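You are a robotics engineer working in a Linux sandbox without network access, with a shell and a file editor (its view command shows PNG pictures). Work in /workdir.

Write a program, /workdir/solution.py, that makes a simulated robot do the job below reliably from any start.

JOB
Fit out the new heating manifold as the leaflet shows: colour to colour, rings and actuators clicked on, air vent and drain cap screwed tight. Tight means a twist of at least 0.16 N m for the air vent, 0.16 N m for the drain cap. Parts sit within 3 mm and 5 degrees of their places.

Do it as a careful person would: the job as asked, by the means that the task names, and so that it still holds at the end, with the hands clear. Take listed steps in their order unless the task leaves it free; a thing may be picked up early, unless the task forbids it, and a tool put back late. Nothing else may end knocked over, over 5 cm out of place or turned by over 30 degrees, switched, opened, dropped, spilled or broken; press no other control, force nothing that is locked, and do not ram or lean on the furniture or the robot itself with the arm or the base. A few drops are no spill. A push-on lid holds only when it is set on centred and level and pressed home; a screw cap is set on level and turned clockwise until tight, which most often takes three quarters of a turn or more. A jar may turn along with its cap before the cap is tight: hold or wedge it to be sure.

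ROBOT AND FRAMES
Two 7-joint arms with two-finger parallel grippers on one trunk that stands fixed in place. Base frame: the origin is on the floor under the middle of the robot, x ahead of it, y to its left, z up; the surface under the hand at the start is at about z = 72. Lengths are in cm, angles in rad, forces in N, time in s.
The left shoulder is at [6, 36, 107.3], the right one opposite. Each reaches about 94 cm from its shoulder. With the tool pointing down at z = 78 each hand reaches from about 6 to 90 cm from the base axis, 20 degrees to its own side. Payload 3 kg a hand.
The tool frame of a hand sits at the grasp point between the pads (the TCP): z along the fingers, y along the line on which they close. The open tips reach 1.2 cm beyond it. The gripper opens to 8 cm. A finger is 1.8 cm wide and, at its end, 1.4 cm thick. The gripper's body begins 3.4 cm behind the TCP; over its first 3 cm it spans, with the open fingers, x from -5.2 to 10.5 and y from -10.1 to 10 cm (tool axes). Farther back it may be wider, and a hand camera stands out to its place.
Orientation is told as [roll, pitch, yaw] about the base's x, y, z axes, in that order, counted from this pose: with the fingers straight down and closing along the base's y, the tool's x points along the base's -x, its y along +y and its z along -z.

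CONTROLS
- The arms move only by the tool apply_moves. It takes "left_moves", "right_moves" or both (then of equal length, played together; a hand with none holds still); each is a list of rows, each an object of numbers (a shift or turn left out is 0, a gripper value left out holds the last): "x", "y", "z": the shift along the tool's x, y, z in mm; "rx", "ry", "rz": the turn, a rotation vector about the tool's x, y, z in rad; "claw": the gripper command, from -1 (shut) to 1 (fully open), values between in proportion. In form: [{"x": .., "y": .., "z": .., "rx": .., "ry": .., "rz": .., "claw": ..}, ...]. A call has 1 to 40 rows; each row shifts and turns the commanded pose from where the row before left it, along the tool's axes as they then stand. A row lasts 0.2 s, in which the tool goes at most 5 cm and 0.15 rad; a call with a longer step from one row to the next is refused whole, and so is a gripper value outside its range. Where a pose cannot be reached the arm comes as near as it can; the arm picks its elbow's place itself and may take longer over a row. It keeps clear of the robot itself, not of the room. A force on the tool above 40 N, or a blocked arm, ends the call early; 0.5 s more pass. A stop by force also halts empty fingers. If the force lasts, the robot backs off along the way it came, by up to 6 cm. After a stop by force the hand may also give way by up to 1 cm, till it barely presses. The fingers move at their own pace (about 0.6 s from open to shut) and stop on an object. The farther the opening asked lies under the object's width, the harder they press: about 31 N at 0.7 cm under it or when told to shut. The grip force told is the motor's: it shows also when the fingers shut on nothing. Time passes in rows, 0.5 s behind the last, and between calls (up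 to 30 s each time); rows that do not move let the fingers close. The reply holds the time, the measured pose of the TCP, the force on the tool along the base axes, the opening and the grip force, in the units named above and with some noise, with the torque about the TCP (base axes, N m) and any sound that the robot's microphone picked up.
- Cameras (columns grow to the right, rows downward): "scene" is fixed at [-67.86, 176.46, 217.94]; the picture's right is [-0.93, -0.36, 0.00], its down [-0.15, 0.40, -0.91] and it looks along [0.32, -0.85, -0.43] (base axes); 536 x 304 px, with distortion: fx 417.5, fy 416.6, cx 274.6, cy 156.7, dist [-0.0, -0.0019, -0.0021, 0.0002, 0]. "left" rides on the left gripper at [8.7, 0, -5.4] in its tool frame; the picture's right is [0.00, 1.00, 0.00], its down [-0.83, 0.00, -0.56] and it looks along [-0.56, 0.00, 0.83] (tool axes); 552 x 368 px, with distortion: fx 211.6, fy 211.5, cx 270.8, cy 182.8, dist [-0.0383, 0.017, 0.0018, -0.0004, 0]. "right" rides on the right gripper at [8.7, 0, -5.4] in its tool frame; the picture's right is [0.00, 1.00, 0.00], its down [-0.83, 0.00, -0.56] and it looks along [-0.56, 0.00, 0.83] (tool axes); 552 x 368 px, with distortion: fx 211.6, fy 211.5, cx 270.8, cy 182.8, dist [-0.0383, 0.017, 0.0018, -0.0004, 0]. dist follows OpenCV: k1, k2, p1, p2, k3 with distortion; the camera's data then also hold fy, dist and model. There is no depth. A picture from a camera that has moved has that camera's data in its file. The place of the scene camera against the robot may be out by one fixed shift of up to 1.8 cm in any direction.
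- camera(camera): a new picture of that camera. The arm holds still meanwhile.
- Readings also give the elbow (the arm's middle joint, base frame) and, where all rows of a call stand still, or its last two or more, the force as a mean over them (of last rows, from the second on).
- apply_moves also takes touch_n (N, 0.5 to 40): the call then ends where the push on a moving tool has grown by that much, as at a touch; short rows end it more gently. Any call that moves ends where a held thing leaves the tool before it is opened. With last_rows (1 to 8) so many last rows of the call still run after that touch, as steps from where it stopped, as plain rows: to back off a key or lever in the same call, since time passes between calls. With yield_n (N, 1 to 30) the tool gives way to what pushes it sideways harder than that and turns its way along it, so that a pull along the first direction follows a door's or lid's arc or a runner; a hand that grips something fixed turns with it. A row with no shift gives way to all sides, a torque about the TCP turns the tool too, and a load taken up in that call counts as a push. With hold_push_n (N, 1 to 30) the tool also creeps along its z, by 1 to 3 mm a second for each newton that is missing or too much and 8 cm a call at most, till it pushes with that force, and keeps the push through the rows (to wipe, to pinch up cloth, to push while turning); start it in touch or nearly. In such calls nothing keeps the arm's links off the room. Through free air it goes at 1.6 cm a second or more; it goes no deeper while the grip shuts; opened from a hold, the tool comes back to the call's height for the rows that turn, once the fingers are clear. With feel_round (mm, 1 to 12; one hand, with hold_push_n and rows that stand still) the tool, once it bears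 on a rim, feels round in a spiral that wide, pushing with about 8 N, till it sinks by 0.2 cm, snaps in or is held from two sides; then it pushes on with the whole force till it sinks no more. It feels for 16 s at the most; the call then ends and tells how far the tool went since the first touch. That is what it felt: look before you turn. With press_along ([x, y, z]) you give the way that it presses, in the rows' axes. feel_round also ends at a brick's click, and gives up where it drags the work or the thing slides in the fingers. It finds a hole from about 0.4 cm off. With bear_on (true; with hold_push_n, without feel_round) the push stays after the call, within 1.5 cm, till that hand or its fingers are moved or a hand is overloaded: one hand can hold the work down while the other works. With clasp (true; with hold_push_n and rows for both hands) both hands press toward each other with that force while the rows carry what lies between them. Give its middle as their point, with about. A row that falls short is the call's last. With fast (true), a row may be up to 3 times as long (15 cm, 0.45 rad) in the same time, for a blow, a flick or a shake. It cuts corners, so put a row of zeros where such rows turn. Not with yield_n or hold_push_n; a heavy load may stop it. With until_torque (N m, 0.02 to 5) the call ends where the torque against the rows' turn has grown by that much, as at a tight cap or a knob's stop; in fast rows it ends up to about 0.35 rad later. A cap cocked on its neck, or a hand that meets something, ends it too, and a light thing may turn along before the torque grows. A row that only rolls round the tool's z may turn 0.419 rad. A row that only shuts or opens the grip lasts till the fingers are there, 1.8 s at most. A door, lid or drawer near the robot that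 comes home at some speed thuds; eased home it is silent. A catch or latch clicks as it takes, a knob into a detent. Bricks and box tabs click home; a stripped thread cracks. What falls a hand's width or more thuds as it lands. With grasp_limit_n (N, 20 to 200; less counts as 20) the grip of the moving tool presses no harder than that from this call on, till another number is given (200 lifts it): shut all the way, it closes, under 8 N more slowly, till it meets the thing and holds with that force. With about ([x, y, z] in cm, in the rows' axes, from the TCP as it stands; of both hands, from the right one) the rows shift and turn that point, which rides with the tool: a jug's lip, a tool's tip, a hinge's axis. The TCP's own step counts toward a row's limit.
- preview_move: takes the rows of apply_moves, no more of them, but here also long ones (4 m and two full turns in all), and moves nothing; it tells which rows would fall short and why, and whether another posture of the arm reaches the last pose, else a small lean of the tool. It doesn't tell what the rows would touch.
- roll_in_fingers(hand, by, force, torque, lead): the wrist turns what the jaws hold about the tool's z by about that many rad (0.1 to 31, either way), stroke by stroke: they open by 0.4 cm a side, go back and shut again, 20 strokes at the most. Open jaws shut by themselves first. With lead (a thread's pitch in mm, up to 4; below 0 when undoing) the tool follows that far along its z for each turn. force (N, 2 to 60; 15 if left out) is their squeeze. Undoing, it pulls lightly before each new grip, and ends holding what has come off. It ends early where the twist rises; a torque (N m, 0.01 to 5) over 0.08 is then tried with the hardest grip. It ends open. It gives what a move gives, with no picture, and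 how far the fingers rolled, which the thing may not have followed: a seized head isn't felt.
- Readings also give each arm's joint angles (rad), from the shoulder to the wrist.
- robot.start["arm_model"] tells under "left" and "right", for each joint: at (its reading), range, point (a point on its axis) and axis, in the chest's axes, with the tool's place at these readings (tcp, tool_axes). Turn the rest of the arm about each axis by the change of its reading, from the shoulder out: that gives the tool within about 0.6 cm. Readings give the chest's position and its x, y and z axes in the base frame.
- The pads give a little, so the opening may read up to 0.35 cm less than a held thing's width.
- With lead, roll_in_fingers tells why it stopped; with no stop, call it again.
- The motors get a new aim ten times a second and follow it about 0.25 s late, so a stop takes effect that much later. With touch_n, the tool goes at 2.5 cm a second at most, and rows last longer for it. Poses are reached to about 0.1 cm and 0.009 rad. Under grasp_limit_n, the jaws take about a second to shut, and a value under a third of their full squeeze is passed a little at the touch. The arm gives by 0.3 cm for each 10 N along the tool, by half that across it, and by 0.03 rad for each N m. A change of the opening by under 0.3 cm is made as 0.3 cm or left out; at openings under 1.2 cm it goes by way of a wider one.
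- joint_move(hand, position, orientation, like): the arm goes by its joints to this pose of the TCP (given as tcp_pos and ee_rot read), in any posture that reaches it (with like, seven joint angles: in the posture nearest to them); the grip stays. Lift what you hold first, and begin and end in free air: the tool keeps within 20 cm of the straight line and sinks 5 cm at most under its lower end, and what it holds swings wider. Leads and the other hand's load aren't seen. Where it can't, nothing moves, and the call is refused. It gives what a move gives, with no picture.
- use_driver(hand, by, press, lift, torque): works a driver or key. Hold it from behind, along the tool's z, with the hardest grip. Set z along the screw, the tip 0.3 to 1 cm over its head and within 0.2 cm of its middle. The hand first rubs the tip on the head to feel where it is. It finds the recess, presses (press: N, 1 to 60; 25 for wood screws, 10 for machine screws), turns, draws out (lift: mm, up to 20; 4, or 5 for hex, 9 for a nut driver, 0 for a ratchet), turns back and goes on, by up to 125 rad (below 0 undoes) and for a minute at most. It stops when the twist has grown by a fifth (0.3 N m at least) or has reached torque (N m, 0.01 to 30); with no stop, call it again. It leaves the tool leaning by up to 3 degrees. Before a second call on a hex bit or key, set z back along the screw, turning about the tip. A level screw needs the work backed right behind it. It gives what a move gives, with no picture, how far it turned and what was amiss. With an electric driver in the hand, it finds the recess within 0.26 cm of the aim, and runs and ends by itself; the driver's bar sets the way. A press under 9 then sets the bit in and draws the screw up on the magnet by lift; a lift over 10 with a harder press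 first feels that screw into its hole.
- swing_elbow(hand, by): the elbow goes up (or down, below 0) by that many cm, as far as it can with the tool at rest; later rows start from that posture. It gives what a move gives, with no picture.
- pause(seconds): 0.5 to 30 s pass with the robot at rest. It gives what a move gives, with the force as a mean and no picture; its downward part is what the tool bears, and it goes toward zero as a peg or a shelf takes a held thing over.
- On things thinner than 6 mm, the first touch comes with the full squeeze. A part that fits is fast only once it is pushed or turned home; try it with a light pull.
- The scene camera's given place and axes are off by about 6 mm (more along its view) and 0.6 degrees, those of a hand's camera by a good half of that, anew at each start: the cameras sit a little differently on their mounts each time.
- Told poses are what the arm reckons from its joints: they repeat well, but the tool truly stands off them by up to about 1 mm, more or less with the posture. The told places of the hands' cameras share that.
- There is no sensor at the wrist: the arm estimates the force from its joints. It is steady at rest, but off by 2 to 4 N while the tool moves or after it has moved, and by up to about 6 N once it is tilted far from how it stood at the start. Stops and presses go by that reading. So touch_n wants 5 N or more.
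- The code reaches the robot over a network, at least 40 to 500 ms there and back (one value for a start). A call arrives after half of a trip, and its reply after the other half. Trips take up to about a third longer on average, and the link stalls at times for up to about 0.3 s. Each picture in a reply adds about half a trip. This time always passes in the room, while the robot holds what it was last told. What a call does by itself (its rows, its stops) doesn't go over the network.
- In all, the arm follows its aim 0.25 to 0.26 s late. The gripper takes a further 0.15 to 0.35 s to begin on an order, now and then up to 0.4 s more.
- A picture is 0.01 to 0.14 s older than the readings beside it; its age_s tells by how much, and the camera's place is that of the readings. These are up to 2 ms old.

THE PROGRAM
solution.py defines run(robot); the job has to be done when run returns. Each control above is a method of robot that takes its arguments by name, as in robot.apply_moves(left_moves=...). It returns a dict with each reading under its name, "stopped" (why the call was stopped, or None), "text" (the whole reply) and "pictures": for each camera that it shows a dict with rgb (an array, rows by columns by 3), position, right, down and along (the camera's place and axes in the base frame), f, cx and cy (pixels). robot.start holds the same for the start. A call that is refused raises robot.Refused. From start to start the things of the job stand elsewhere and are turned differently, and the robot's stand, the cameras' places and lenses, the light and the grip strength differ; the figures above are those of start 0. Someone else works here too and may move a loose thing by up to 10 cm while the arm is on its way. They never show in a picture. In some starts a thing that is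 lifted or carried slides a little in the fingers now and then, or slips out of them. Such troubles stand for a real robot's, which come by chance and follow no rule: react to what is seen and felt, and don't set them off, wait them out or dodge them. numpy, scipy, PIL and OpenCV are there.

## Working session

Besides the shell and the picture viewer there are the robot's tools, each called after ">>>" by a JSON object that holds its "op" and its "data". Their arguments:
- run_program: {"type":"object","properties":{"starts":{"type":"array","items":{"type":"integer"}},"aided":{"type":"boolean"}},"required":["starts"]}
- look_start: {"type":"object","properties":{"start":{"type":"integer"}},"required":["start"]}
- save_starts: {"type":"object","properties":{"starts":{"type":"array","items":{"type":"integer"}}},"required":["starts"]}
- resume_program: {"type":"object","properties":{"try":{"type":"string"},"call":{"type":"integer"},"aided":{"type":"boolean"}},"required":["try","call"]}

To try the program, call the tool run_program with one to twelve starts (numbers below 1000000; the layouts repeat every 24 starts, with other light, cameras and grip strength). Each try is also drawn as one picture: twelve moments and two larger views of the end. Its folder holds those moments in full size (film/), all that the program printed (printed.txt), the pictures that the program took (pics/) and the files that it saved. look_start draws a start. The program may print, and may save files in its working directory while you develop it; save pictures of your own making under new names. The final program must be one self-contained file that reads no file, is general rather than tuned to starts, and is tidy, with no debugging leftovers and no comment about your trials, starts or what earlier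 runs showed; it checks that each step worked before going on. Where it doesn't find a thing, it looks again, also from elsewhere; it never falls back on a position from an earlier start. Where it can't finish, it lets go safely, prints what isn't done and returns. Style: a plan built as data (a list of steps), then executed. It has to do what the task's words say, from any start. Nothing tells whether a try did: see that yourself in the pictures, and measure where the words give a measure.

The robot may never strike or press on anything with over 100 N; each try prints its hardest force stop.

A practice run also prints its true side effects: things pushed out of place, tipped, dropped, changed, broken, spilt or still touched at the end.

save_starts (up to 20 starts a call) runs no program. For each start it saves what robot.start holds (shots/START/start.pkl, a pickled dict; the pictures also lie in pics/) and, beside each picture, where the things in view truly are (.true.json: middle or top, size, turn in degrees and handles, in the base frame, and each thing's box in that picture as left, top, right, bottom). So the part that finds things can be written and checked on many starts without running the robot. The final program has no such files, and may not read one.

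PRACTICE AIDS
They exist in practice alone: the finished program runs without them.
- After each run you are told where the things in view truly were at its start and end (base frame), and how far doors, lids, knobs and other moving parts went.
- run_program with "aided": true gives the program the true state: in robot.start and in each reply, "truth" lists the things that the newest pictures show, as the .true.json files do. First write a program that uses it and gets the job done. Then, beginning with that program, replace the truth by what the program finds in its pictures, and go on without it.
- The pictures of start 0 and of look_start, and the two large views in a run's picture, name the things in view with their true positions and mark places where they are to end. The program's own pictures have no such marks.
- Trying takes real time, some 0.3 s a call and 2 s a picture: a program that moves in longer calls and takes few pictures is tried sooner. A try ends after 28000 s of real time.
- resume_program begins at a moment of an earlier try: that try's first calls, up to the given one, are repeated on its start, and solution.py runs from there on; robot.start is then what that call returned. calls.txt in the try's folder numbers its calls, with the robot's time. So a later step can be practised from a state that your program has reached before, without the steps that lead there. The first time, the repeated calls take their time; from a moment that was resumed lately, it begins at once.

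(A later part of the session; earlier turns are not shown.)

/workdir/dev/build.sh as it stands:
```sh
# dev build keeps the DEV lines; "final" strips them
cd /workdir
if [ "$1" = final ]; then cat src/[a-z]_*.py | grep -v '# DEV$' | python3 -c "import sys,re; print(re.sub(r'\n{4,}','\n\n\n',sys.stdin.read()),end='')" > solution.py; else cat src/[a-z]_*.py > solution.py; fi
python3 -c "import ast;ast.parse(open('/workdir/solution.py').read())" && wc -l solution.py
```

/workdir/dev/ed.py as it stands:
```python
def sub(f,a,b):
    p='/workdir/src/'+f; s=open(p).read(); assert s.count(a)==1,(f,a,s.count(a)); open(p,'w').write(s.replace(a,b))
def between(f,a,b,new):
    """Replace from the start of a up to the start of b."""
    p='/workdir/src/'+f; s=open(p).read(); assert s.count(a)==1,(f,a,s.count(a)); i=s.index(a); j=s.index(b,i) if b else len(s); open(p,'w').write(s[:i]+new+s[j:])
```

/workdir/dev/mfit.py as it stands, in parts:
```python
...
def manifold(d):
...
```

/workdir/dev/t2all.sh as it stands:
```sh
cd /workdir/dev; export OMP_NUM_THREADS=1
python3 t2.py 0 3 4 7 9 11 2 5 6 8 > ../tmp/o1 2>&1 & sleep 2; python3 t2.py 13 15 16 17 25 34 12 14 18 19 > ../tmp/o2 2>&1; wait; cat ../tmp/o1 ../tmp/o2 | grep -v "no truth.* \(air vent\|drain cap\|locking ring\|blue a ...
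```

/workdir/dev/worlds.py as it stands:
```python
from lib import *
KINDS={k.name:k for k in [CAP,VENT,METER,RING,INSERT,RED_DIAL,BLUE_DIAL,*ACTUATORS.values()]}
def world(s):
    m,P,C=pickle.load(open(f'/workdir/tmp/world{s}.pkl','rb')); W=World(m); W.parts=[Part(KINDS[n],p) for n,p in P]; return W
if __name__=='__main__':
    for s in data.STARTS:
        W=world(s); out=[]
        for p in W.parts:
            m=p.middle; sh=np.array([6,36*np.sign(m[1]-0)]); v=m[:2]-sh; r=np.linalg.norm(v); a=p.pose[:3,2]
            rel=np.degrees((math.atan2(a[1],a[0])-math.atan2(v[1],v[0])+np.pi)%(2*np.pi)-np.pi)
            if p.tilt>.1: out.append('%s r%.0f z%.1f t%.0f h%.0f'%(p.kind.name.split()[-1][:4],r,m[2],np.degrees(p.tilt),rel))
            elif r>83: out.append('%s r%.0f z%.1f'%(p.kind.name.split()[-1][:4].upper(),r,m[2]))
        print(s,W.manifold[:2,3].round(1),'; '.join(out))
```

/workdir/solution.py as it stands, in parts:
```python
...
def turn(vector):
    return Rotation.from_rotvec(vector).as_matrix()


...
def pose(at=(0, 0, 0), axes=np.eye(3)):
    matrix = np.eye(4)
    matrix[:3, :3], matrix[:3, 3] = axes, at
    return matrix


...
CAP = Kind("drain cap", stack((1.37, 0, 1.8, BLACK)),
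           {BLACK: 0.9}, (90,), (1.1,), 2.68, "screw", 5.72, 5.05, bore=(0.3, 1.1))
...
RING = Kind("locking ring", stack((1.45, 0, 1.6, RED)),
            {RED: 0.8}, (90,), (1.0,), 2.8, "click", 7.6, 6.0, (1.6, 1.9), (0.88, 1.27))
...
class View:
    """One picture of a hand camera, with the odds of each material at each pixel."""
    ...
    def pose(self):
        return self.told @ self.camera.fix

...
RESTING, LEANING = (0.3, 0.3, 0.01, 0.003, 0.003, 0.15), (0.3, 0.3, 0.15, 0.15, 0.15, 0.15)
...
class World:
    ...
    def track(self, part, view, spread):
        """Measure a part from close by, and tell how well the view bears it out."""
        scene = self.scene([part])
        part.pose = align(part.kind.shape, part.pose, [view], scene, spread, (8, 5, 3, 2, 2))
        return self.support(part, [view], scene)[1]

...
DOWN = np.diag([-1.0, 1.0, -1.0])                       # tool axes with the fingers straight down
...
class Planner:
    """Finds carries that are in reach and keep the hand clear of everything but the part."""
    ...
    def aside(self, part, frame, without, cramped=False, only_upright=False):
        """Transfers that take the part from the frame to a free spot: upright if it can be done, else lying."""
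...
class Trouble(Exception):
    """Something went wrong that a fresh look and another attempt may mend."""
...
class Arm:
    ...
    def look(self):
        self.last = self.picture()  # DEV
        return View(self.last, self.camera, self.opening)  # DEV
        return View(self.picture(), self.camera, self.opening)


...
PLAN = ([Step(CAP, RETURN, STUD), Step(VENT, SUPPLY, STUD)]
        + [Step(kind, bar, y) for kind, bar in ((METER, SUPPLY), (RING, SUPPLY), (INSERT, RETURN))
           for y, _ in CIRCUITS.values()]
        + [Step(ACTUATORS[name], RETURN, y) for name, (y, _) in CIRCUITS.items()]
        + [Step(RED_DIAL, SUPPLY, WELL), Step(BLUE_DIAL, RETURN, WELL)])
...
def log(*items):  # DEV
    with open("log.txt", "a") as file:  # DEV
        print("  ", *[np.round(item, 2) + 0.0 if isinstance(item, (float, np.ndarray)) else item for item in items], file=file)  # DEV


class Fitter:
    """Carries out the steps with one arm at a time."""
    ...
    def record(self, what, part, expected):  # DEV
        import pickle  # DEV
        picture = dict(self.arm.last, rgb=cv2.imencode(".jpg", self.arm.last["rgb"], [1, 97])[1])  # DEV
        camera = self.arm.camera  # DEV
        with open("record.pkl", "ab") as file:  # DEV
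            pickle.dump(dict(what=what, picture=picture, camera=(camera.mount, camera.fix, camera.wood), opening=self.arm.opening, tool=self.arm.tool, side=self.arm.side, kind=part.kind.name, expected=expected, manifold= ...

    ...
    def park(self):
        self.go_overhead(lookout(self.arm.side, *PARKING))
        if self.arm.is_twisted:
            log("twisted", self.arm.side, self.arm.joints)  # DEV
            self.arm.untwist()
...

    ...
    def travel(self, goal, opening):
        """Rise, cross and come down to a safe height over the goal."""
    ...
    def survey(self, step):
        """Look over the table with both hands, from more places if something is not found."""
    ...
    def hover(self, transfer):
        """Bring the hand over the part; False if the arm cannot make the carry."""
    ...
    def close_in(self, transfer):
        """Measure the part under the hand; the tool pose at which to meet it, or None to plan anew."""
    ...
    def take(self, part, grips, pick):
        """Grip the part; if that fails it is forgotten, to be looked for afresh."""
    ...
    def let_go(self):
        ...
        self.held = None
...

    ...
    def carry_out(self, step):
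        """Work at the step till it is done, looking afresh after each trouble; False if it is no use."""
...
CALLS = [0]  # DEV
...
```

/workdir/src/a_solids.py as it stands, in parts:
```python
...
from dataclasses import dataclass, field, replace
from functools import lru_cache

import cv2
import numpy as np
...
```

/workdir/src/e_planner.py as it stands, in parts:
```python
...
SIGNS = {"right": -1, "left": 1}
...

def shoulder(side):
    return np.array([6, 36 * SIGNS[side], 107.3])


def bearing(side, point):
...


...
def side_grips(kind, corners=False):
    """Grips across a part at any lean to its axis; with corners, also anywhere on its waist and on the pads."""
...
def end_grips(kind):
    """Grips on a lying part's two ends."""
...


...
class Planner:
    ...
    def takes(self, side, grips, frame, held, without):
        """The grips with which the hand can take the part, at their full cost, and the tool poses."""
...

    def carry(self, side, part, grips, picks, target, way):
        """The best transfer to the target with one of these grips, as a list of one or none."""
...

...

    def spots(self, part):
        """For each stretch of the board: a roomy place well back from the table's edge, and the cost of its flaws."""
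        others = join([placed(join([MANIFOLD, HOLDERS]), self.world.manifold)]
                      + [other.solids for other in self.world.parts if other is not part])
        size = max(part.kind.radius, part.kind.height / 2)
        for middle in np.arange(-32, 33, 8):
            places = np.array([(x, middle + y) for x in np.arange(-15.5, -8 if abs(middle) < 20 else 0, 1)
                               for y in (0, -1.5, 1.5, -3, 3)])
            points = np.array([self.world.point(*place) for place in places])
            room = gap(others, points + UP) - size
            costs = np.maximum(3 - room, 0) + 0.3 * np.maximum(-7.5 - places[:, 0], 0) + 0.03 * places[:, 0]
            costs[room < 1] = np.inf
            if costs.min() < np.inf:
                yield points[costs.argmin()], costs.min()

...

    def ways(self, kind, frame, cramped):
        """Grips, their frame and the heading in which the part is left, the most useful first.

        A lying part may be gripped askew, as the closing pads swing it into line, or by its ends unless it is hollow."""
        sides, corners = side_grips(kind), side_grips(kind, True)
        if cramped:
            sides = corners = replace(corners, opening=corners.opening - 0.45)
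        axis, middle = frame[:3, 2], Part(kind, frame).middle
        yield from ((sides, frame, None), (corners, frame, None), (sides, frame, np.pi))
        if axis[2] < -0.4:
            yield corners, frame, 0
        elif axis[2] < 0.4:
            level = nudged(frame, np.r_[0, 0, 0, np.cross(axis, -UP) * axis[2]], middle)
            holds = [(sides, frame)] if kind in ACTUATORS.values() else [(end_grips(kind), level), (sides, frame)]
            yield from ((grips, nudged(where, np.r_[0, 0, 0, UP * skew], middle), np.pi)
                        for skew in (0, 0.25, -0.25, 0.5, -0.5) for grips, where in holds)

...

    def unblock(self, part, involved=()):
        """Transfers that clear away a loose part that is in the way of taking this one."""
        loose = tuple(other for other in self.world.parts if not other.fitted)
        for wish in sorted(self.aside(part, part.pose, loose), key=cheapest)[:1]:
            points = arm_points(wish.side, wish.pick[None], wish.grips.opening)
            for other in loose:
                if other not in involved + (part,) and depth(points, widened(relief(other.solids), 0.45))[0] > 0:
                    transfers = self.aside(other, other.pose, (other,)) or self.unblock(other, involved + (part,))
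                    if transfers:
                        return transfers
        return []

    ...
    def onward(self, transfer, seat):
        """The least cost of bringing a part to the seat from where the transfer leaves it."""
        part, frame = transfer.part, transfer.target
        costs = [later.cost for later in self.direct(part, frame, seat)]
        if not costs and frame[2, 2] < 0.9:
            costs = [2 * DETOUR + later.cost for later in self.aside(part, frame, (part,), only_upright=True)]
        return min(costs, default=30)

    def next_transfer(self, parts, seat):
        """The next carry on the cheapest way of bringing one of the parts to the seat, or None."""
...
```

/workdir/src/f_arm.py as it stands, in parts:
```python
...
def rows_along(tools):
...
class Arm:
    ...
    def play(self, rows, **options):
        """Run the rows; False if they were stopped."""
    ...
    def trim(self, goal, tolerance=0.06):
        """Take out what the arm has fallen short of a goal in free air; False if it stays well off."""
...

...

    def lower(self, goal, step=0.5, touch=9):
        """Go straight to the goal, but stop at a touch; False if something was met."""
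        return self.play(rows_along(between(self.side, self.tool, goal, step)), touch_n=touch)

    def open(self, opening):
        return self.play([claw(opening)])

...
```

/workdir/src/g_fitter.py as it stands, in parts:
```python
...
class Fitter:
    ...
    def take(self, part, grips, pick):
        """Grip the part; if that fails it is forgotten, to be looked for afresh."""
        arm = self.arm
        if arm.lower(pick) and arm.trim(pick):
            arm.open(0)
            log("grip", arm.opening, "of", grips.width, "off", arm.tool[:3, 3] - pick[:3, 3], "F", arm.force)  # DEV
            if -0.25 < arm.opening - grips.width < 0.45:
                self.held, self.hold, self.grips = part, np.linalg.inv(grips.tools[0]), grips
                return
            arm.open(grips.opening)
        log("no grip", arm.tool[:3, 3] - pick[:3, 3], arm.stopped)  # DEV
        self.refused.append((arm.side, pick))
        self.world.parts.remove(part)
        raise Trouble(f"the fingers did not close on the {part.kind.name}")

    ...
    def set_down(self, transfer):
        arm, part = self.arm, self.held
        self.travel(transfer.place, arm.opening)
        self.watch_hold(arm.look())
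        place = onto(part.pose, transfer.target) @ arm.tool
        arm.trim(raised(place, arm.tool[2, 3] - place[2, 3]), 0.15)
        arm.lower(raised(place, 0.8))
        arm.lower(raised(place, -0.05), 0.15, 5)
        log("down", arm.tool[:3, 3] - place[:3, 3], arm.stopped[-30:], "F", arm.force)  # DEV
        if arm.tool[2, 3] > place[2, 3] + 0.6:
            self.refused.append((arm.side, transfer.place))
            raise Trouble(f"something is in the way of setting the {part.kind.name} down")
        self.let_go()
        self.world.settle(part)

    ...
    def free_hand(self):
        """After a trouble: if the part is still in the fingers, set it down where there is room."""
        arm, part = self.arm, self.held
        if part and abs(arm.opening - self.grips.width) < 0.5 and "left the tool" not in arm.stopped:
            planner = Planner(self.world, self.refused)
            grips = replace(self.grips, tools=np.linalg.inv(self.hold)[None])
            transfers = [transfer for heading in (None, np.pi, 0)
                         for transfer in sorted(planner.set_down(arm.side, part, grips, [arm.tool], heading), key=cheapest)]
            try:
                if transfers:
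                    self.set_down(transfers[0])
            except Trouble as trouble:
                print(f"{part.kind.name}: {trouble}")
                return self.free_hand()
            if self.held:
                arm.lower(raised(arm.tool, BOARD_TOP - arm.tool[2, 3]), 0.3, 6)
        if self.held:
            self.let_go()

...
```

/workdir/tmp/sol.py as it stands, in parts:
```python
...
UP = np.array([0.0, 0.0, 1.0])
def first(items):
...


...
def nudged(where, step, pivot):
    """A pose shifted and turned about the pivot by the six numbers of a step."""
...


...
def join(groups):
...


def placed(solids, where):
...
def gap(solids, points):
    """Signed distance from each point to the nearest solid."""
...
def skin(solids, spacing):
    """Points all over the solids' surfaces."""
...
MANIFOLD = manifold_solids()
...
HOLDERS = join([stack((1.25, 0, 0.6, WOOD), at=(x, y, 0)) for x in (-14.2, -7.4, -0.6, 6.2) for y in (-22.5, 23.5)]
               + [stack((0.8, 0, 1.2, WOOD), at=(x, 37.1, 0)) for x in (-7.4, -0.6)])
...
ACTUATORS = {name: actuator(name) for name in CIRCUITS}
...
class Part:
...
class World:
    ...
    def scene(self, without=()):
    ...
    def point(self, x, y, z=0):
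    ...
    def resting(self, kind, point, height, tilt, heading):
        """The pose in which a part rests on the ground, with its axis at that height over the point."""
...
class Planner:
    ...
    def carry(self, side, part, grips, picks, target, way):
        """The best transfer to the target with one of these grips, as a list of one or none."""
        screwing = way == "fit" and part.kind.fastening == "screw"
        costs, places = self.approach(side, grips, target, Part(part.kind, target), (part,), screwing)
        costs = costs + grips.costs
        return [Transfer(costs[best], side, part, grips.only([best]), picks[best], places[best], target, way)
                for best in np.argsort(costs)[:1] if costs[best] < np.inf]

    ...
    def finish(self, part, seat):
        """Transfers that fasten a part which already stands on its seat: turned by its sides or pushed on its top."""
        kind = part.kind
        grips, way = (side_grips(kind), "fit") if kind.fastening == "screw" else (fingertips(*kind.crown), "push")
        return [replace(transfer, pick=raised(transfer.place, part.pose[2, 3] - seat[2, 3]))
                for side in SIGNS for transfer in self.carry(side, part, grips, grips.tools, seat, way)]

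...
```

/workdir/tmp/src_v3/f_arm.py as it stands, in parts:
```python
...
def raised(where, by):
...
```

```bash
cd /workdir/dev; export OMP_NUM_THREADS=1; python - <<'E'
from ed import *
between('e_planner.py','    def spots(','    def ways(','''    def spots(self, part, middle):
        """Free places on a stretch of the board with the cost of their flaws: little room, or the table's edge near."""
        others = join([placed(join([MANIFOLD, HOLDERS]), self.world.manifold)]
                      + [other.solids for other in self.world.parts if other is not part])
        x, y = (axis.ravel() for axis in np.meshgrid(np.arange(-15.5, -8 if abs(middle) < 20 else 0), np.arange(-3, 4, 1.5)))
        points = np.array([self.world.point(*place) for place in zip(x, y + middle)])
        room = gap(others, points + UP) - max(part.kind.radius, part.kind.height / 2)
        costs = np.maximum(3 - room, 0) + 0.3 * np.maximum(-7.5 - x, 0) + 0.03 * x + 0.01 * abs(y)
        costs[room < 1] = np.inf
        while costs.min() < np.inf:
            best = points[costs.argmin()]
            yield best, costs.min() + 0.03 * np.linalg.norm(best - part.middle)
            costs[np.linalg.norm(points - best, axis=1) < 3.5] = np.inf

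    def set_down(self, side, part, grips, picks, heading=None):
        """For each stretch, a transfer that leaves the part there: upright, or lying at that heading from the shoulder."""
        kind, transfers = part.kind, []
        for middle in np.arange(-32, 33, 8) if len(picks) else ():
            for spot, flaws in self.spots(part, middle):
                tilt, yaw = (0, 0) if heading is None else (np.radians(kind.side_rests[-1]), bearing(side, spot) + heading)
                target = self.world.resting(kind, spot, kind.height / 2, tilt, yaw)
                found = self.carry(side, part, grips, picks, target, "set down")
                if found:
                    transfers.append(replace(found[0], cost=found[0].cost + flaws))
                    break
        return transfers

''')
E
(python t5.py 11 0 25 4 9  > ../tmp/o3 2>&1 & sleep 2; python t5.py 16 34 12 19 > ../tmp/o4 2>&1; wait); cat ../tmp/o3 ../tmp/o4 | cut -c1-130
```

```text
11 transfers 25 30s
     air vent r to [67. 14.] t90 c9.0 pick l0 sp1.8 place l0 sp3.2 roll -1.6 w5.1 z2.5
     air vent r SEAT c5.3 pick l52 sp11.9 place l38 sp2.7 roll 1.5 w3.0 z3.8
     NONE valve insert
0 transfers 25 27s
     air vent r to [69. -4.] t90 c6.8 pick l0 sp2.6 place l0 sp12.8 roll -0.0 w3.0 z3.4
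     air vent r SEAT c5.3 pick l52 sp19.8 place l38 sp3.2 roll 1.6 w3.0 z3.8
     locking ring l to [92. 21.] t0 c10.1 pick l38 sp1.8 place l38 sp1.0 roll -2.8 w0.0 z1.7
25 transfers 24 22s
     air vent r to [67. 14.] t90 c8.7 pick l0 sp2.4 place l0 sp3.2 roll 1.6 w5.1 z2.5
     air vent r SEAT c5.3 pick l52 sp11.9 place l38 sp2.7 roll 1.5 w3.0 z3.8
     yellow actuator l to [74. 30.] t90 c6.5 pick l15 sp4.7 place l15 sp9.2 roll -0.0 w3.7 z3.1
4 transfers 27 28s
     air vent r to [ 68. -36.] t90 c10.5 pick l23 sp9.5 place l8 sp20.0 roll -1.5 w5.1 z2.5
     air vent r SEAT c5.3 pick l52 sp26.6 place l38 sp2.6 roll 1.5 w3.0 z3.8
     valve insert l to [73. 30.] t80 c9.2 pick l25 sp0.5 place l25 sp5.2 roll -0.0 w1.9 z2.1
     red actuator r to [ 73. -36.] t90 c5.4 pick l6 sp4.3 place l8 sp19.1 roll 3.1 w3.7 z4.2
9 transfers 26 27s
     air vent r to [ 66. -16.] t90 c10.2 pick l15 sp6.4 place l15 sp13.6 roll 0.0 w3.0 z2.6
     air vent r SEAT c5.3 pick l52 sp25.6 place l38 sp2.6 roll 1.6 w3.0 z3.8
     red actuator r to [ 70. -16.] t90 c5.9 pick l0 sp7.0 place l0 sp16.6 roll -0.0 w3.7 z4.1
     red thermometer l to [70. 15.] t90 c5.6 pick l0 sp9.5 place l0 sp14.8 roll -0.0 w3.5 z2.2
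16 transfers 25 31s
     air vent r to [ 73. -34.] t90 c7.7 pick l0 sp6.3 place l0 sp15.2 roll 1.6 w5.1 z2.5
     NONE valve insert
     red actuator r to [ 77. -34.] t90 c5.2 pick l0 sp6.4 place l0 sp12.8 roll -0.0 w3.7 z4.1
34 transfers 26 26s
     air vent r to [67. 14.] t90 c8.7 pick l8 sp2.6 place l8 sp3.0 roll 1.5 w5.1 z2.5
     air vent r SEAT c5.3 pick l52 sp11.9 place l38 sp2.6 roll 1.5 w3.0 z3.8
     valve insert l to [73. 30.] t80 c9.0 pick l25 sp0.9 place l25 sp5.1 roll -0.0 w1.9 z2.1
     red actuator r to [ 70. -16.] t90 c5.7 pick l8 sp3.7 place l8 sp19.0 roll 3.1 w3.7 z4.2
12 transfers 23 28s
     air vent r to [66. -5.] t90 c11.6 pick l0 sp4.2 place l15 sp14.8 roll 1.4 w5.1 z2.5
     air vent r SEAT c7.1 pick l52 sp22.5 place l38 sp0.7 roll 1.4 w3.0 z3.8
     green actuator r to [70. -5.] t90 c6.6 pick l0 sp0.7 place l0 sp12.3 roll 3.1 w3.7 z3.2
19 transfers 25 26s
     air vent r to [66. -6.] t90 c9.0 pick l8 sp3.1 place l22 sp14.6 roll 1.4 w5.1 z2.5
     air vent r SEAT c5.3 pick l52 sp22.7 place l38 sp3.2 roll 1.6 w3.0 z3.8
     green actuator r to [ 77. -34.] t90 c5.8 pick l0 sp0.8 place l0 sp12.8 roll -0.0 w3.7 z4.1
```

```bash
cd /workdir/dev; export OMP_NUM_THREADS=1; python - <<'E'
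from ed import *
between('e_planner.py','''        kind, transfers = part.kind, []
        for middle''','    def ways(','''        kind, transfers = part.kind, []
        tilts = [0] if heading is None else np.radians(list(dict.fromkeys((kind.side_rests[-1], 90))))
        for middle in np.arange(-32, 33, 8) if len(picks) else ():
            for (spot, flaws), tilt in product(self.spots(part, middle), tilts):
                target = self.world.resting(kind, spot, kind.height / 2, tilt, bearing(side, spot) + (heading or 0))
                found = self.carry(side, part, grips, picks, target, "set down")
                if found:
                    transfers.append(replace(found[0], cost=found[0].cost + flaws))
                    break
        return transfers

''')
sub('a_solids.py','from functools import lru_cache\n','from functools import lru_cache\nfrom itertools import product\n')
E
(python t5.py v 11   > ../tmp/o3 2>&1 & sleep 2; python t5.py v 16  > ../tmp/o4 2>&1; wait); cat ../tmp/o3 ../tmp/o4 | cut -c1-130 | grep "insert\|transfers"
```

```text
   valve insert l SEAT c0.3 pick l0 sp22.7 place l0 sp5.7 roll -0.9 w1.9 z3.0
   valve insert l SEAT c0.3 pick l0 sp14.1 place l0 sp3.7 roll -0.8 w1.9 z3.0
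   valve insert l to [71. 30.] t0 c6.0 pick l30 sp0.9 place l30 sp20.7 roll -0.8 w1.9 z3.2
   valve insert l SEAT c0.8 pick l8 sp15.9 place l7 sp3.2 roll -0.8 w1.9 z3.3
   valve insert l to [73. 30.] t90 c12.0 pick l30 sp0.8 place l0 sp14.0 roll -1.6 w3.1 z1.6
   valve insert l to [65. 17.] t0 c6.4 pick l45 sp22.1 place l45 sp25.0 roll 0.7 w1.9 z2.8
   valve insert r SEAT c0.8 pick l8 sp2.6 place l8 sp8.2 roll 0.7 w1.9 z3.3
11 transfers 28 32s
   valve insert l SEAT c0.3 pick l0 sp5.4 place l0 sp3.7 roll -0.9 w1.9 z3.0
   valve insert l SEAT c0.8 pick l8 sp20.0 place l7 sp3.2 roll -0.8 w1.9 z3.3
   valve insert l SEAT c1.1 pick l15 sp3.1 place l15 sp3.2 roll -0.5 w1.9 z3.3
   valve insert l to [65.  8.] t90 c12.5 pick l38 sp0.8 place l8 sp16.0 roll 1.6 w3.1 z1.6
   valve insert r to [ 71. -34.] t0 c5.7 pick l52 sp10.2 place l38 sp21.5 roll 0.9 w1.9 z2.8
   valve insert r SEAT c0.3 pick l0 sp14.4 place l0 sp7.8 roll 0.7 w1.9 z3.0
16 transfers 28 36s
```

```bash
cd /workdir/dev; export OMP_NUM_THREADS=1; python - <<'E'
from ed import *
sub('e_planner.py','''        costs = costs + grips.costs
''','''        costs = costs + grips.costs + 0.03 * np.linalg.norm(picks[:, :3, 3] - target[:3, 3], axis=1)
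''')
sub('e_planner.py','''costs.min() + 0.03 * np.linalg.norm(best - part.middle)''','''costs.min()''')
sub('e_planner.py','''self.carry(side, part, grips, grips.tools, seat, way)''','''self.carry(side, part, grips, seat @ grips.tools, seat, way)''')
E
cat >> lib.py <<'E'
import sol
sol.log=lambda *a: print('     LOG',*[np.round(i,2) if isinstance(i,(float,np.ndarray)) else i for i in a]) if a[0] in ('reconsidered',) else None
E
sed -i 's/^    W=World(ms\[0\]); W.search(ALL,V\[.right.\]+V\[.left.\]); return S,V,W/    W=World(ms[0]); W.search(ALL,V["right"]+V["left"]); n=len(W.parts)\n    for st in PLAN:\n        W.search_seat(st.kind,pose(W.point(st.x,st.y,st.kind.seat)),V["right"]+V["left"])\n        if len(W.parts)>n: p=W.parts.pop(); print("   FALSE SEAT",st.kind.name,st.y,np.round(p.score,2))\n    return S,V,W/' t2.py; time bash t2all.sh
```

```text
Still running in the background as job /tmp/bash_jobs.1000/10af973658c5 (pid 6035).
```

```bash
cat /tmp/bash_jobs.1000/10af973658c5/stdout | cut -c1-170; cat /tmp/bash_jobs.1000/10af973658c5/stderr
```

```text
0 74s
   locking ring [90.3, 26.1, 73.3] 20 err [-0.09 -0.04 -0.2 ] tilt 13 raw 13 dz -0.20 [5.86 0.88]
   n 20 xy err med 0.08 max 0.18 min share 0.57
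3 75s
   n 20 xy err med 0.11 max 0.16 min share 0.59
4 73s
   valve insert [76.3, 23.9, 74.4] 0 err [ 0.22 -0.13  0.05] tilt 0 raw 3 dz -0.18 [3.41 0.65]
   n 20 xy err med 0.11 max 0.25 min share 0.59
7 71s
   n 20 xy err med 0.06 max 0.12 min share 0.54
9 71s
   n 20 xy err med 0.16 max 0.21 min share 0.56
11 77s
   n 20 xy err med 0.04 max 0.19 min share 0.52
2 76s
   n 20 xy err med 0.06 max 0.13 min share 0.48
5 73s
   n 20 xy err med 0.09 max 0.14 min share 0.57
6 73s
   n 20 xy err med 0.05 max 0.10 min share 0.51
8 69s
   n 20 xy err med 0.06 max 0.10 min share 0.53
13 72s
   n 20 xy err med 0.06 max 0.17 min share 0.51
15 73s
   n 20 xy err med 0.04 max 0.11 min share 0.51
16 74s
   n 20 xy err med 0.09 max 0.24 min share 0.50
17 71s
   n 20 xy err med 0.05 max 0.13 min share 0.57
25 66s
   locking ring [90.2, 25.1, 73.3] 22 err [-0.02  0.02 -0.13] tilt 13 raw 13 dz -0.13 [5.91 0.87]
   n 20 xy err med 0.05 max 0.15 min share 0.48
34 77s
   n 20 xy err med 0.05 max 0.14 min share 0.54
12 80s
   n 20 xy err med 0.11 max 0.19 min share 0.48
14 75s
   n 20 xy err med 0.05 max 0.13 min share 0.53
18 73s
   n 20 xy err med 0.05 max 0.10 min share 0.52
19 71s
   n 20 xy err med 0.05 max 0.10 min share 0.51

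real	12m14.788s
user	23m47.219s
sys	0m2.450s
```

```bash
cd /workdir; bash dev/build.sh; cat > dev/tail_flip.py <<'E'


def run(robot):
    class Counter:
        def __getattr__(self, name, robot=robot):
            CALLS[0] += name in ("apply_moves", "camera", "preview_move", "joint_move")
            return getattr(robot, name)
    f = Fitter(Counter())
    f.survey(PLAN[0])
    real = View.is_reversed
    for kind in (CAP, RING):
        View.is_reversed = lambda self, part: real(self, part) and False
        part = min((p for p in f.world.parts if p.kind is kind), key=lambda p: p.middle[0] + abs(p.middle[1]))
        part.pose = part.reversed
        for _ in range(5):
            if part.tilt < 0.2:
                break
            t = min(Planner(f.world, f.refused).aside(part, part.pose, (part,)), key=cheapest)
            log(">> flip", kind.name, t.side, part.middle, part.tilt, t.target[:3, 3], t.cost)
            if not f.hover(t):
                continue
            pick = f.close_in(t)
            if pick is None:
                continue
            f.take(part, t.grips, pick)
            f.set_down(t)
        for lean, yaw in ((0, 0), (0.3, 0), (-0.4, 0), (0, 1.2), (0.5, -1.0)):
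            goal = pose(part.middle, turn(UP * yaw) @ turn((0, lean, 0)) @ DOWN)
            f.travel(goal, 4)
            v = f.arm.look()
            f.record("flipped", part, part.pose)
            f.world.track(part, v, RESTING)
            real(v, part)
        f.world.parts.remove(part)
    View.is_reversed = real
    f.survey(PLAN[0])
    held, seen = Fitter.press_held, set()
    def lazy(self, step):
        key = step.kind.name.split()[-1]
        if key in seen:
            return held(self, step)
        seen.add(key)
        self.let_go()
        raise Trouble("test: left unpressed")
    Fitter.press_held = lazy
    left = list(PLAN)
    while left and f.carry_out(left[0]):
        left.pop(0)
    print("left", len(left))
    f.park()
E
cat dev/tail_flip.py >> solution.py
```

```text
1670 solution.py
```

>>> {"op": "run_program", "data": {"starts": [7,32]}}

```text
start 7: the program crashed; ended at 109 s after 45 calls; force stops 0; side effects: hm drain is still touched; picture: runs/021_start7/film.png
truly, at the start (base frame, cm): valve insert middle [91.3, 24.4, 73.5], turned -46.0 degrees; flow meter middle [61.5, -14.0, 75.7], turned 93.0 degrees; valve insert middle [90.2, 19.7, 73.5], turned -172.0 degrees; flow meter middle [72.5, -30.3, 75.7], turned 78.0 degrees; valve insert middle [82.4, 16.3, 74.4], turned 7.0 degrees; flow meter middle [67.7, -28.7, 75.7], turned -36.0 degrees; valve insert middle [82.3, 21.0, 74.4], turned 167.0 degrees; flow meter middle [85.0, -28.0, 75.7], turned -90.0 degrees; blue thermometer middle [63.2, 34.6, 74.3], turned -110.0 degrees; red thermometer middle [77.6, 40.9, 73.4], turned 132.0 degrees; red actuator middle [78.2, -41.6, 75.5], turned -90.0 degrees; locking ring middle [74.1, 16.5, 73.7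], turned -75.0 degrees; yellow actuator middle [62.6, -34.6, 74.8], turned -128.0 degrees; locking ring middle [71.4, 24.8, 73.7], turned -90.0 degrees; green actuator middle [85.0, -41.6, 75.5], turned -90.0 degrees; locking ring middle [68.7, 18.6, 73.7], turned -130.0 degrees
truly, at the end (base frame, cm): valve insert middle [91.3, 24.4, 73.5], turned -46.0 degrees; valve insert middle [90.2, 19.7, 73.5], turned -172.0 degrees; valve insert middle [82.4, 16.3, 74.4], turned 7.0 degrees; valve insert middle [82.3, 21.0, 74.4], turned 167.0 degrees; blue thermometer middle [63.2, 34.6, 74.3], turned -110.0 degrees; red thermometer middle [77.6, 40.9, 73.4], turned 132.0 degrees; locking ring middle [74.1, 16.5, 73.7], turned -75.0 degrees; locking ring middle [71.4, 24.8, 73.7], turned -90.0 degrees; green actuator middle [85.0, -41.6, 75.5], turned -90.0 degrees; locking ring middle [68.7, 18.6, 73.7], turned -130.0 degrees; locking ring middle [86.2, 27.2, 73.7], turned -108.0 degrees; drain cap middle [63.3, 2.6, 75.9], turned -55.0 degrees; manifold parts board middle [74.8, -5.0, 73.2], turned -90.0 degrees; new manifold middle [78.8, -4.7, 75.9], turned -90.0 degrees; manifold leaflet middle [99.9, -5.0, 85.3], turned -90.0 degrees; softener valve parts board middle [90.0, 9.5, 53.1], turned -90.0 degrees
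Traceback (most recent call last):
  File "solution.py", line 1696, in run
    f.set_down(t)
    ~~~~~~~~~~^^^
  File "solution.py", line 1436, in set_down
    raise Trouble(f"something is in the way of setting the {part.kind.name} down")
<run_path>.Trouble: something is in the way of setting the drain cap down

start 32: the program crashed; ended at 50 s after 30 calls; force stops 0; side effects: none; picture: runs/021_start32/film.png
truly, at the start (base frame, cm): valve insert middle [64.6, 18.0, 74.4], turned -90.0 degrees; flow meter middle [60.9, -5.0, 75.7], turned 14.0 degrees; valve insert middle [82.7, 16.7, 74.4], turned -109.0 degrees; flow meter middle [71.4, -28.0, 75.7], turned -90.0 degrees; valve insert middle [77.7, 26.7, 74.4], turned -27.0 degrees; flow meter middle [78.2, -28.0, 75.7], turned -90.0 degrees; valve insert middle [91.4, 27.2, 73.5], turned -123.0 degrees; flow meter middle [85.0, -28.0, 75.7], turned -90.0 degrees; blue thermometer middle [65.9, 13.0, 74.3], turned -128.0 degrees; red thermometer middle [79.8, 40.1, 73.4], turned 28.0 degrees; red actuator middle [78.2, -41.6, 75.5], turned -90.0 degrees; locking ring middle [64.6, 24.8, 73.7], turned -90.0 degrees; yellow actuator middle [65.3, -36.3, 74.8], turned 41.0 degrees; locking ring middle [74.6, 20.3, 73.7], turned 34.0 degrees; green actuator middle [85.0, -41.6, 75.5], turned -90.0 degrees; locking ring middle [82.6, 23.7, 73.7], turned 73.0 degrees
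truly, at the end (base frame, cm): valve insert middle [64.6, 18.0, 74.4], turned -90.0 degrees; flow meter middle [60.9, -5.0, 75.7], turned 14.0 degrees; valve insert middle [82.7, 16.7, 74.4], turned -109.0 degrees; flow meter middle [71.4, -28.0, 75.7], turned -90.0 degrees; valve insert middle [77.7, 26.7, 74.4], turned -27.0 degrees; flow meter middle [78.2, -28.0, 75.7], turned -90.0 degrees; valve insert middle [91.4, 27.2, 73.5], turned -123.0 degrees; flow meter middle [85.0, -28.0, 75.7], turned -90.0 degrees; blue thermometer middle [65.9, 13.0, 74.3], turned -128.0 degrees; red thermometer middle [79.8, 40.1, 73.4], turned 28.0 degrees; red actuator middle [78.2, -41.6, 75.5], turned -90.0 degrees; locking ring middle [64.6, 24.8, 73.7], turned -90.0 degrees; yellow actuator middle [65.3, -36.3, 74.8], turned 41.0 degrees; locking ring middle [74.6, 20.3, 73.7], turned 34.0 degrees; green actuator middle [85.0, -41.6, 75.5], turned -90.0 degrees; locking ring middle [82.6, 23.7, 73.7], turned 73.0 degrees
Traceback (most recent call last):
  File "solution.py", line 1688, in run
    t = min(Planner(f.world, f.refused).aside(part, part.pose, (part,)), key=cheapest)
ValueError: min() iterable argument is empty
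```

```bash
cd /workdir; tail -7 runs/021_start7/log.txt | cut -c1-220; grep -h -B3 "in the way\|did not get" runs/019_start30/log.txt | cut -c1-250;  grep -h "^ *down" runs/01[79]*/log.txt | grep -v "\]  F" | cut -c1-120; grep "drain" runs/021_start32/log.txt
```

```text
   refused 2 [-0.15  0.26 -0.04  1.92  0.01  0.96 -0.2 ]
   >> flip drain cap right [ 71.45 -34.81  73.8 ] 3.14 [62.62  2.   74.27] 18.29
   pick 0.9 0.96 shift [-0.02  0.01  0.  ] tilt [0. 0. 0.] q [-0.06  1.18  0.02  0.84  0.18  1.74  0.3 ]
   bore -0.98 0.9889374 0.090799674
   grip 2.64 of 2.68 off [0.   0.03 0.05] F [ 1.1 -0.5  1.6]
   hold 0 shift [ 0.04  0.03 -0.02] tilt [ 0.01 -0.02] q [ 1.48  1.04 -0.87  1.86  2.68  0.45 -1.96]
   down [-0.04  0.13  1.69] , as far along as the tool got F [-0.3 -1.3  0.3]
   grip 2.2 of 1.95 off [ 0.03 -0.05  0.03] F [ 0.2 -5.6  8.5]
   hold 0.6 shift [-0.01 -0.05  0.14] tilt [0.02 0.05] q [ 0.52  0.66 -0.1   2.25 -0.18 -0.56  0.13]
   down [ 0.15 -0.06  4.91]  F [-2.5  1.4  0.2]
   !! valve insert something is in the way of setting the valve insert down [62.6   6.96 80.4 ] calls 714
   down [-0.08 -0.04  0.06] , as far along as the tool got F [-3.1 -1.2  2.2]
   down [ 0.03 -0.06  0.04] , as far along as the tool got F [-1.8 -1.1  1.2]
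   down [0.1  0.03 0.13] , as far along as the tool got F [-0.8 -1.3  1.9]
   down [-0.06 -0.12  0.08] , as far along as the tool got F [-0.2 -1.6  0.3]
   down [ 0.04 -0.03  0.  ] , as far along as the tool got F [-0.3 -1.1  0.7]
   down [-0.05 -0.01  0.01] , as far along as the tool got F [-1.  -0.9  2.7]
   down [-0.02 -0.01  0.29] , as far along as the tool got F [1.4 1.1 1.2]
   down [0.05 0.   0.17] , as far along as the tool got F [-0.8  1.2  1.3]
   down [ 0.05 -0.04  0.13] , as far along as the tool got F [-0.3 -1.9 -1. ]
   on seat? drain cap [-0.71  0.16] 0.19
     new drain cap [ 72.78 -35.86  73.8 ] 0.0 [4.69 0.65]
```

```bash
cd /workdir/dev; export OMP_NUM_THREADS=1; python - <<'E'
from ed import *
between('e_planner.py','    def set_down(','    def unblock(','''    def set_down(self, side, part, grips, picks, rest):
        """For each stretch of the board, a transfer that leaves the part there in the given way."""
        kind, transfers = part.kind, []
        tilts = {UPRIGHT: [0], INVERTED: [180]}.get(rest, dict.fromkeys((kind.side_rests[-1], 90)))
        for middle in np.arange(-32, 33, 8) if len(picks) else ():
            for (spot, flaws), tilt in product(self.spots(part, middle), tilts):
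                heading = bearing(side, spot) + np.pi * (rest == TOP_NEAR)
                target = self.world.resting(kind, spot, kind.height / 2, math.radians(tilt), heading)
                found = self.carry(side, part, grips, picks, target, "set down")
                if found:
                    transfers.append(replace(found[0], cost=found[0].cost + flaws))
                    break
        return transfers

    def ways(self, kind, frame, cramped):
        """Grips, their frame and the way in which the part is left, the most useful first.

        A lying part may be gripped askew, as the closing pads swing it into line, or by its ends unless it is hollow."""
        sides, corners = side_grips(kind), side_grips(kind, True)
        if cramped:
            sides = corners = replace(corners, opening=corners.opening - 0.45)
        axis, middle = frame[:3, 2], Part(kind, frame).middle
        yield from ((sides, frame, UPRIGHT), (corners, frame, UPRIGHT), (sides, frame, TOP_NEAR))
        if axis[2] < -0.4:
            yield from ((corners, frame, rest) for rest in (TOP_NEAR, TOP_FAR, INVERTED))
        elif axis[2] < 0.4:
            level = nudged(frame, np.r_[0, 0, 0, np.cross(axis, -UP) * axis[2]], middle)
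            holds = [(sides, frame)] if kind in ACTUATORS.values() else [(end_grips(kind), level), (sides, frame)]
            yield from ((grips, nudged(where, np.r_[0, 0, 0, UP * skew], middle), TOP_NEAR)
                        for skew in (0, 0.25, -0.25, 0.5, -0.5) for grips, where in holds)

    def aside(self, part, frame, without, cramped=False, righting=False):
        """Transfers that take the part from the frame to a free spot, as nearly upright as can be.

        With righting, only such as leave it more nearly upright than it was."""
        for grips, where, rest in self.ways(part.kind, frame, cramped):
            if righting and rest != UPRIGHT and (frame[2, 2] > -0.4 or rest == INVERTED):
                break
            held = Part(part.kind, frame)
            transfers = [transfer for side in SIGNS for transfer in
                         self.set_down(side, part, *self.takes(side, grips, where, held, without), rest)]
            if transfers:
                return transfers
        return []

''')
sub('e_planner.py','only_upright=True','righting=True')
sub('e_planner.py','''

def shoulder(''','''UPRIGHT, TOP_NEAR, TOP_FAR, INVERTED = RESTS = range(4)    # ways to set a part down; the middle two are lying


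def shoulder(''')
sub('g_fitter.py','''for heading in (None, np.pi, 0)
                         for transfer in sorted(planner.set_down(arm.side, part, grips, [arm.tool], heading), key=cheapest)]''','''for rest in RESTS
                         for transfer in sorted(planner.set_down(arm.side, part, grips, arm.tool[None], rest), key=cheapest)]''')
between('f_arm.py','    def lower(','    def open(','''    def lower(self, goal, step=0.5, touch=9, tries=1):
        """Go straight to the goal; False if something was met. More tries go on past a touch that is not felt again."""
        for _ in range(tries):
            before = self.tool[:3, 3]
            if self.play(rows_along(between(self.side, self.tool, goal, step)), touch_n=touch):
                return True
            if min(np.linalg.norm(self.tool[:3, 3] - point) for point in (before, goal[:3, 3])) < 0.3:
                break
        return False

''')
sub('g_fitter.py','if arm.lower(pick) and arm.trim(pick):','if arm.lower(pick, tries=3) and arm.trim(pick):')
sub('g_fitter.py','arm.lower(raised(place, -0.05), 0.15, 5)','arm.lower(raised(place, -0.05), 0.15, 5, tries=3)')
E
sed -n 1,18p ../src/e_planner.py
cat > t19.py <<'E'
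# inverted or lying ring / cap at random places
from worlds import *
rng=np.random.default_rng(int(sys.argv[1])); N=int(sys.argv[2]); bad=0
for trial in range(N):
    W=world(rng.choice(data.STARTS)); k=rng.choice([0,6,7,8,9])
    for st in PLAN[:k+1]:
        part=[p for p in W.parts if p.kind is st.kind and not p.fitted][0]; seat=pose(W.point(st.x,st.y,st.kind.seat)); part.pose=seat; part.fitted=True
    part.fitted=False; kind=part.kind
    while True:
        tilt=rng.choice((180,180,90)); x,y=rng.uniform(-20,8),rng.uniform(-28,28); h=rng.uniform(0,6.28)
        part.pose=W.resting(kind,W.point(x,y),kind.height/2,np.radians(tilt),h)
        if gap(W.scene([part]),skin(part.solids,.4)).min()>-.03 and not (x>-6 and abs(y)<15): break
    seq=[]; t0=time.time()
    for n in range(7):
        t=Planner(W).next_transfer([part],seat)
        if t is None: seq.append('NONE'); break
        seq.append('%s%s%.0f %s(%.0f,%.0f)'%('' if t.part is part else 'other ','seat' if (t.way=='fit') else 'drag' if t.way=='drag' else 't%.0f:'%np.degrees(Part(kind,t.target).tilt),t.cost,t.side[0],*t.target[:2,3])); t.part.pose=t.target
        if (t.way=='fit'): break
    else: seq.append('LOOP')
    print(kind.name,'tilt',tilt,'at %.1f %.1f head %.0f'%(x,y,np.degrees(h)),'dy %.0f'%W.manifold[1,3],seq,'%.0fs'%(time.time()-t0),flush=True)
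E
(timeout 550 python t19.py 1 12 > ../tmp/o3 2>&1 & sleep 2; timeout 550 python t19.py 2 12 > ../tmp/o4 2>&1; wait); cat ../tmp/o3 ../tmp/o4 | cut -c1-200
```

```text
# ---------------------------------------------------------------- choosing grips

SIGNS = {"right": -1, "left": 1}
DOWN = np.diag([-1.0, 1.0, -1.0])                       # tool axes with the fingers straight down
ARM_LENGTH, TOOL_LENGTH, WRIST_OFFSET = 71.9, 20.7, 8.8
ROLL_MIDDLE, ROLL_RANGE = 0.78, 2.55                    # of the last joint, counted away from the arm's side
SPINS = np.array([pose(axes=turn(UP * angle)) for angle in np.radians(np.arange(0, 360, 15))])
CELL, CORNER, CELLS = 0.15, np.array([35.0, -90.0]), np.array([560, 1200])
MARGINS = {0.15: 0, 0.3: 2.5, 0.45: 1.0, 0.75: 0.5}     # room round the hand -> cost of not having it
SPARE_OPENING = 1.1
STROKE = 8                                              # a screwing stroke, in steps of SPINS
DETOUR = 3.0                                            # cost of setting a part down on the way
HOVER = 0.25                                            # planned gap under fingertips that are to bear on a part
UPRIGHT, TOP_NEAR, TOP_FAR, INVERTED = RESTS = range(4)    # ways to set a part down; the middle two are lying


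locking ring tilt 90 at -16.0 25.1 head 112 dy -1 ['t0:8 l(76,31)', 'seat3 l(83,2)'] 2s
locking ring tilt 90 at -8.7 -16.6 head 94 dy -6 ['t90:9 r(64,-13)', 't0:6 r(73,-35)', 'seat1 r(83,-13)'] 8s
drain cap tilt 90 at -12.1 -0.8 head 353 dy 5 ['t90:7 l(66,-5)', 'seat6 r(75,-9)'] 6s
locking ring tilt 180 at -2.0 19.7 head 213 dy -1 ['t90:14 l(64,34)', 't0:8 l(65,17)', 'seat2 r(83,-8)'] 13s
locking ring tilt 90 at 2.0 -17.3 head 289 dy -0 ['t90:9 r(68,6)', 't0:7 l(65,2)', 'seat1 r(83,-8)'] 10s
drain cap tilt 90 at 0.2 18.8 head 101 dy -6 ['t90:12 l(64,2)', 't0:6 l(67,1)', 'seat1 r(75,-19)'] 4s
locking ring tilt 180 at -3.5 -26.6 head 242 dy 9 ['t90:23 r(63,1)', 't90:10 r(69,-6)', 't0:6 l(65,6)', 'seat1 l(83,12)'] 18s
locking ring tilt 180 at 3.1 -18.8 head 135 dy -1 ['t90:22 r(68,-17)', 't90:7 r(69,-16)', 't0:7 l(64,-17)', 'seat1 r(83,-8)'] 23s
locking ring tilt 180 at -0.6 -18.0 head 143 dy -0 ['t90:14 r(68,-28)', 't0:9 r(64,-17)', 'seat2 r(83,-3)'] 8s
drain cap tilt 180 at -9.3 12.6 head 235 dy -0 ['t90:21 r(67,13)', 't90:11 l(64,14)', 't0:6 l(67,-0)', 'seat1 r(75,-14)'] 16s
locking ring tilt 90 at -4.8 -17.0 head 358 dy 5 ['t90:11 r(64,-3)', 't0:6 r(67,-2)', 'seat1 l(83,7)'] 4s
locking ring tilt 180 at -18.0 -13.6 head 275 dy -0 ['t90:10 l(68,34)', 'seat5 l(83,7)'] 10s
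locking ring tilt 180 at 2.8 -22.9 head 216 dy -5 ['t90:23 r(65,-39)', 't90:6 r(72,-34)', 'seat6 r(83,2)'] 9s
locking ring tilt 90 at -14.7 -24.9 head 99 dy -1 ['t90:8 r(68,-0)', 't0:6 l(65,-4)', 'seat1 r(83,-8)'] 8s
locking ring tilt 180 at -15.8 -3.8 head 241 dy -1 ['t90:12 r(67,-36)', 't0:7 r(65,-4)', 'seat2 r(83,-3)'] 8s
locking ring tilt 180 at -2.3 26.2 head 246 dy -1 ['t90:17 l(68,32)', 't0:10 l(63,7)', 'seat2 r(83,-8)'] 10s
locking ring tilt 180 at -10.3 0.6 head 321 dy -6 ['t90:14 r(66,27)', 't0:8 l(69,12)', 'seat2 l(83,2)'] 17s
locking ring tilt 180 at -17.0 -22.1 head 73 dy 5 ['t90:13 l(68,37)', 't0:8 l(67,11)', 'seat2 r(83,-3)'] 10s
locking ring tilt 90 at -1.0 19.6 head 232 dy 5 ['t90:12 l(64,12)', 't0:6 l(69,22)', 'seat1 l(83,7)'] 8s
locking ring tilt 180 at -3.4 20.3 head 158 dy -1 ['t90:22 l(69,17)', 't90:10 l(70,17)', 't0:7 l(76,31)', 'seat3 l(83,2)'] 25s
locking ring tilt 180 at -10.5 1.3 head 78 dy -0 ['t90:21 l(67,-0)', 't90:10 l(64,7)', 't0:7 l(71,30)', 'seat3 l(83,2)'] 22s
locking ring tilt 180 at -15.2 -17.9 head 217 dy 5 ['t90:12 l(64,19)', 'seat5 l(83,12)'] 9s
drain cap tilt 90 at -5.8 26.0 head 82 dy 5 ['t0:7 l(65,1)', 'seat1 r(75,-9)'] 2s
drain cap tilt 90 at -4.5 -25.6 head 107 dy 9 ['t90:10 r(65,-1)', 't0:6 r(67,-5)', 'seat0 r(75,-4)'] 4s
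```

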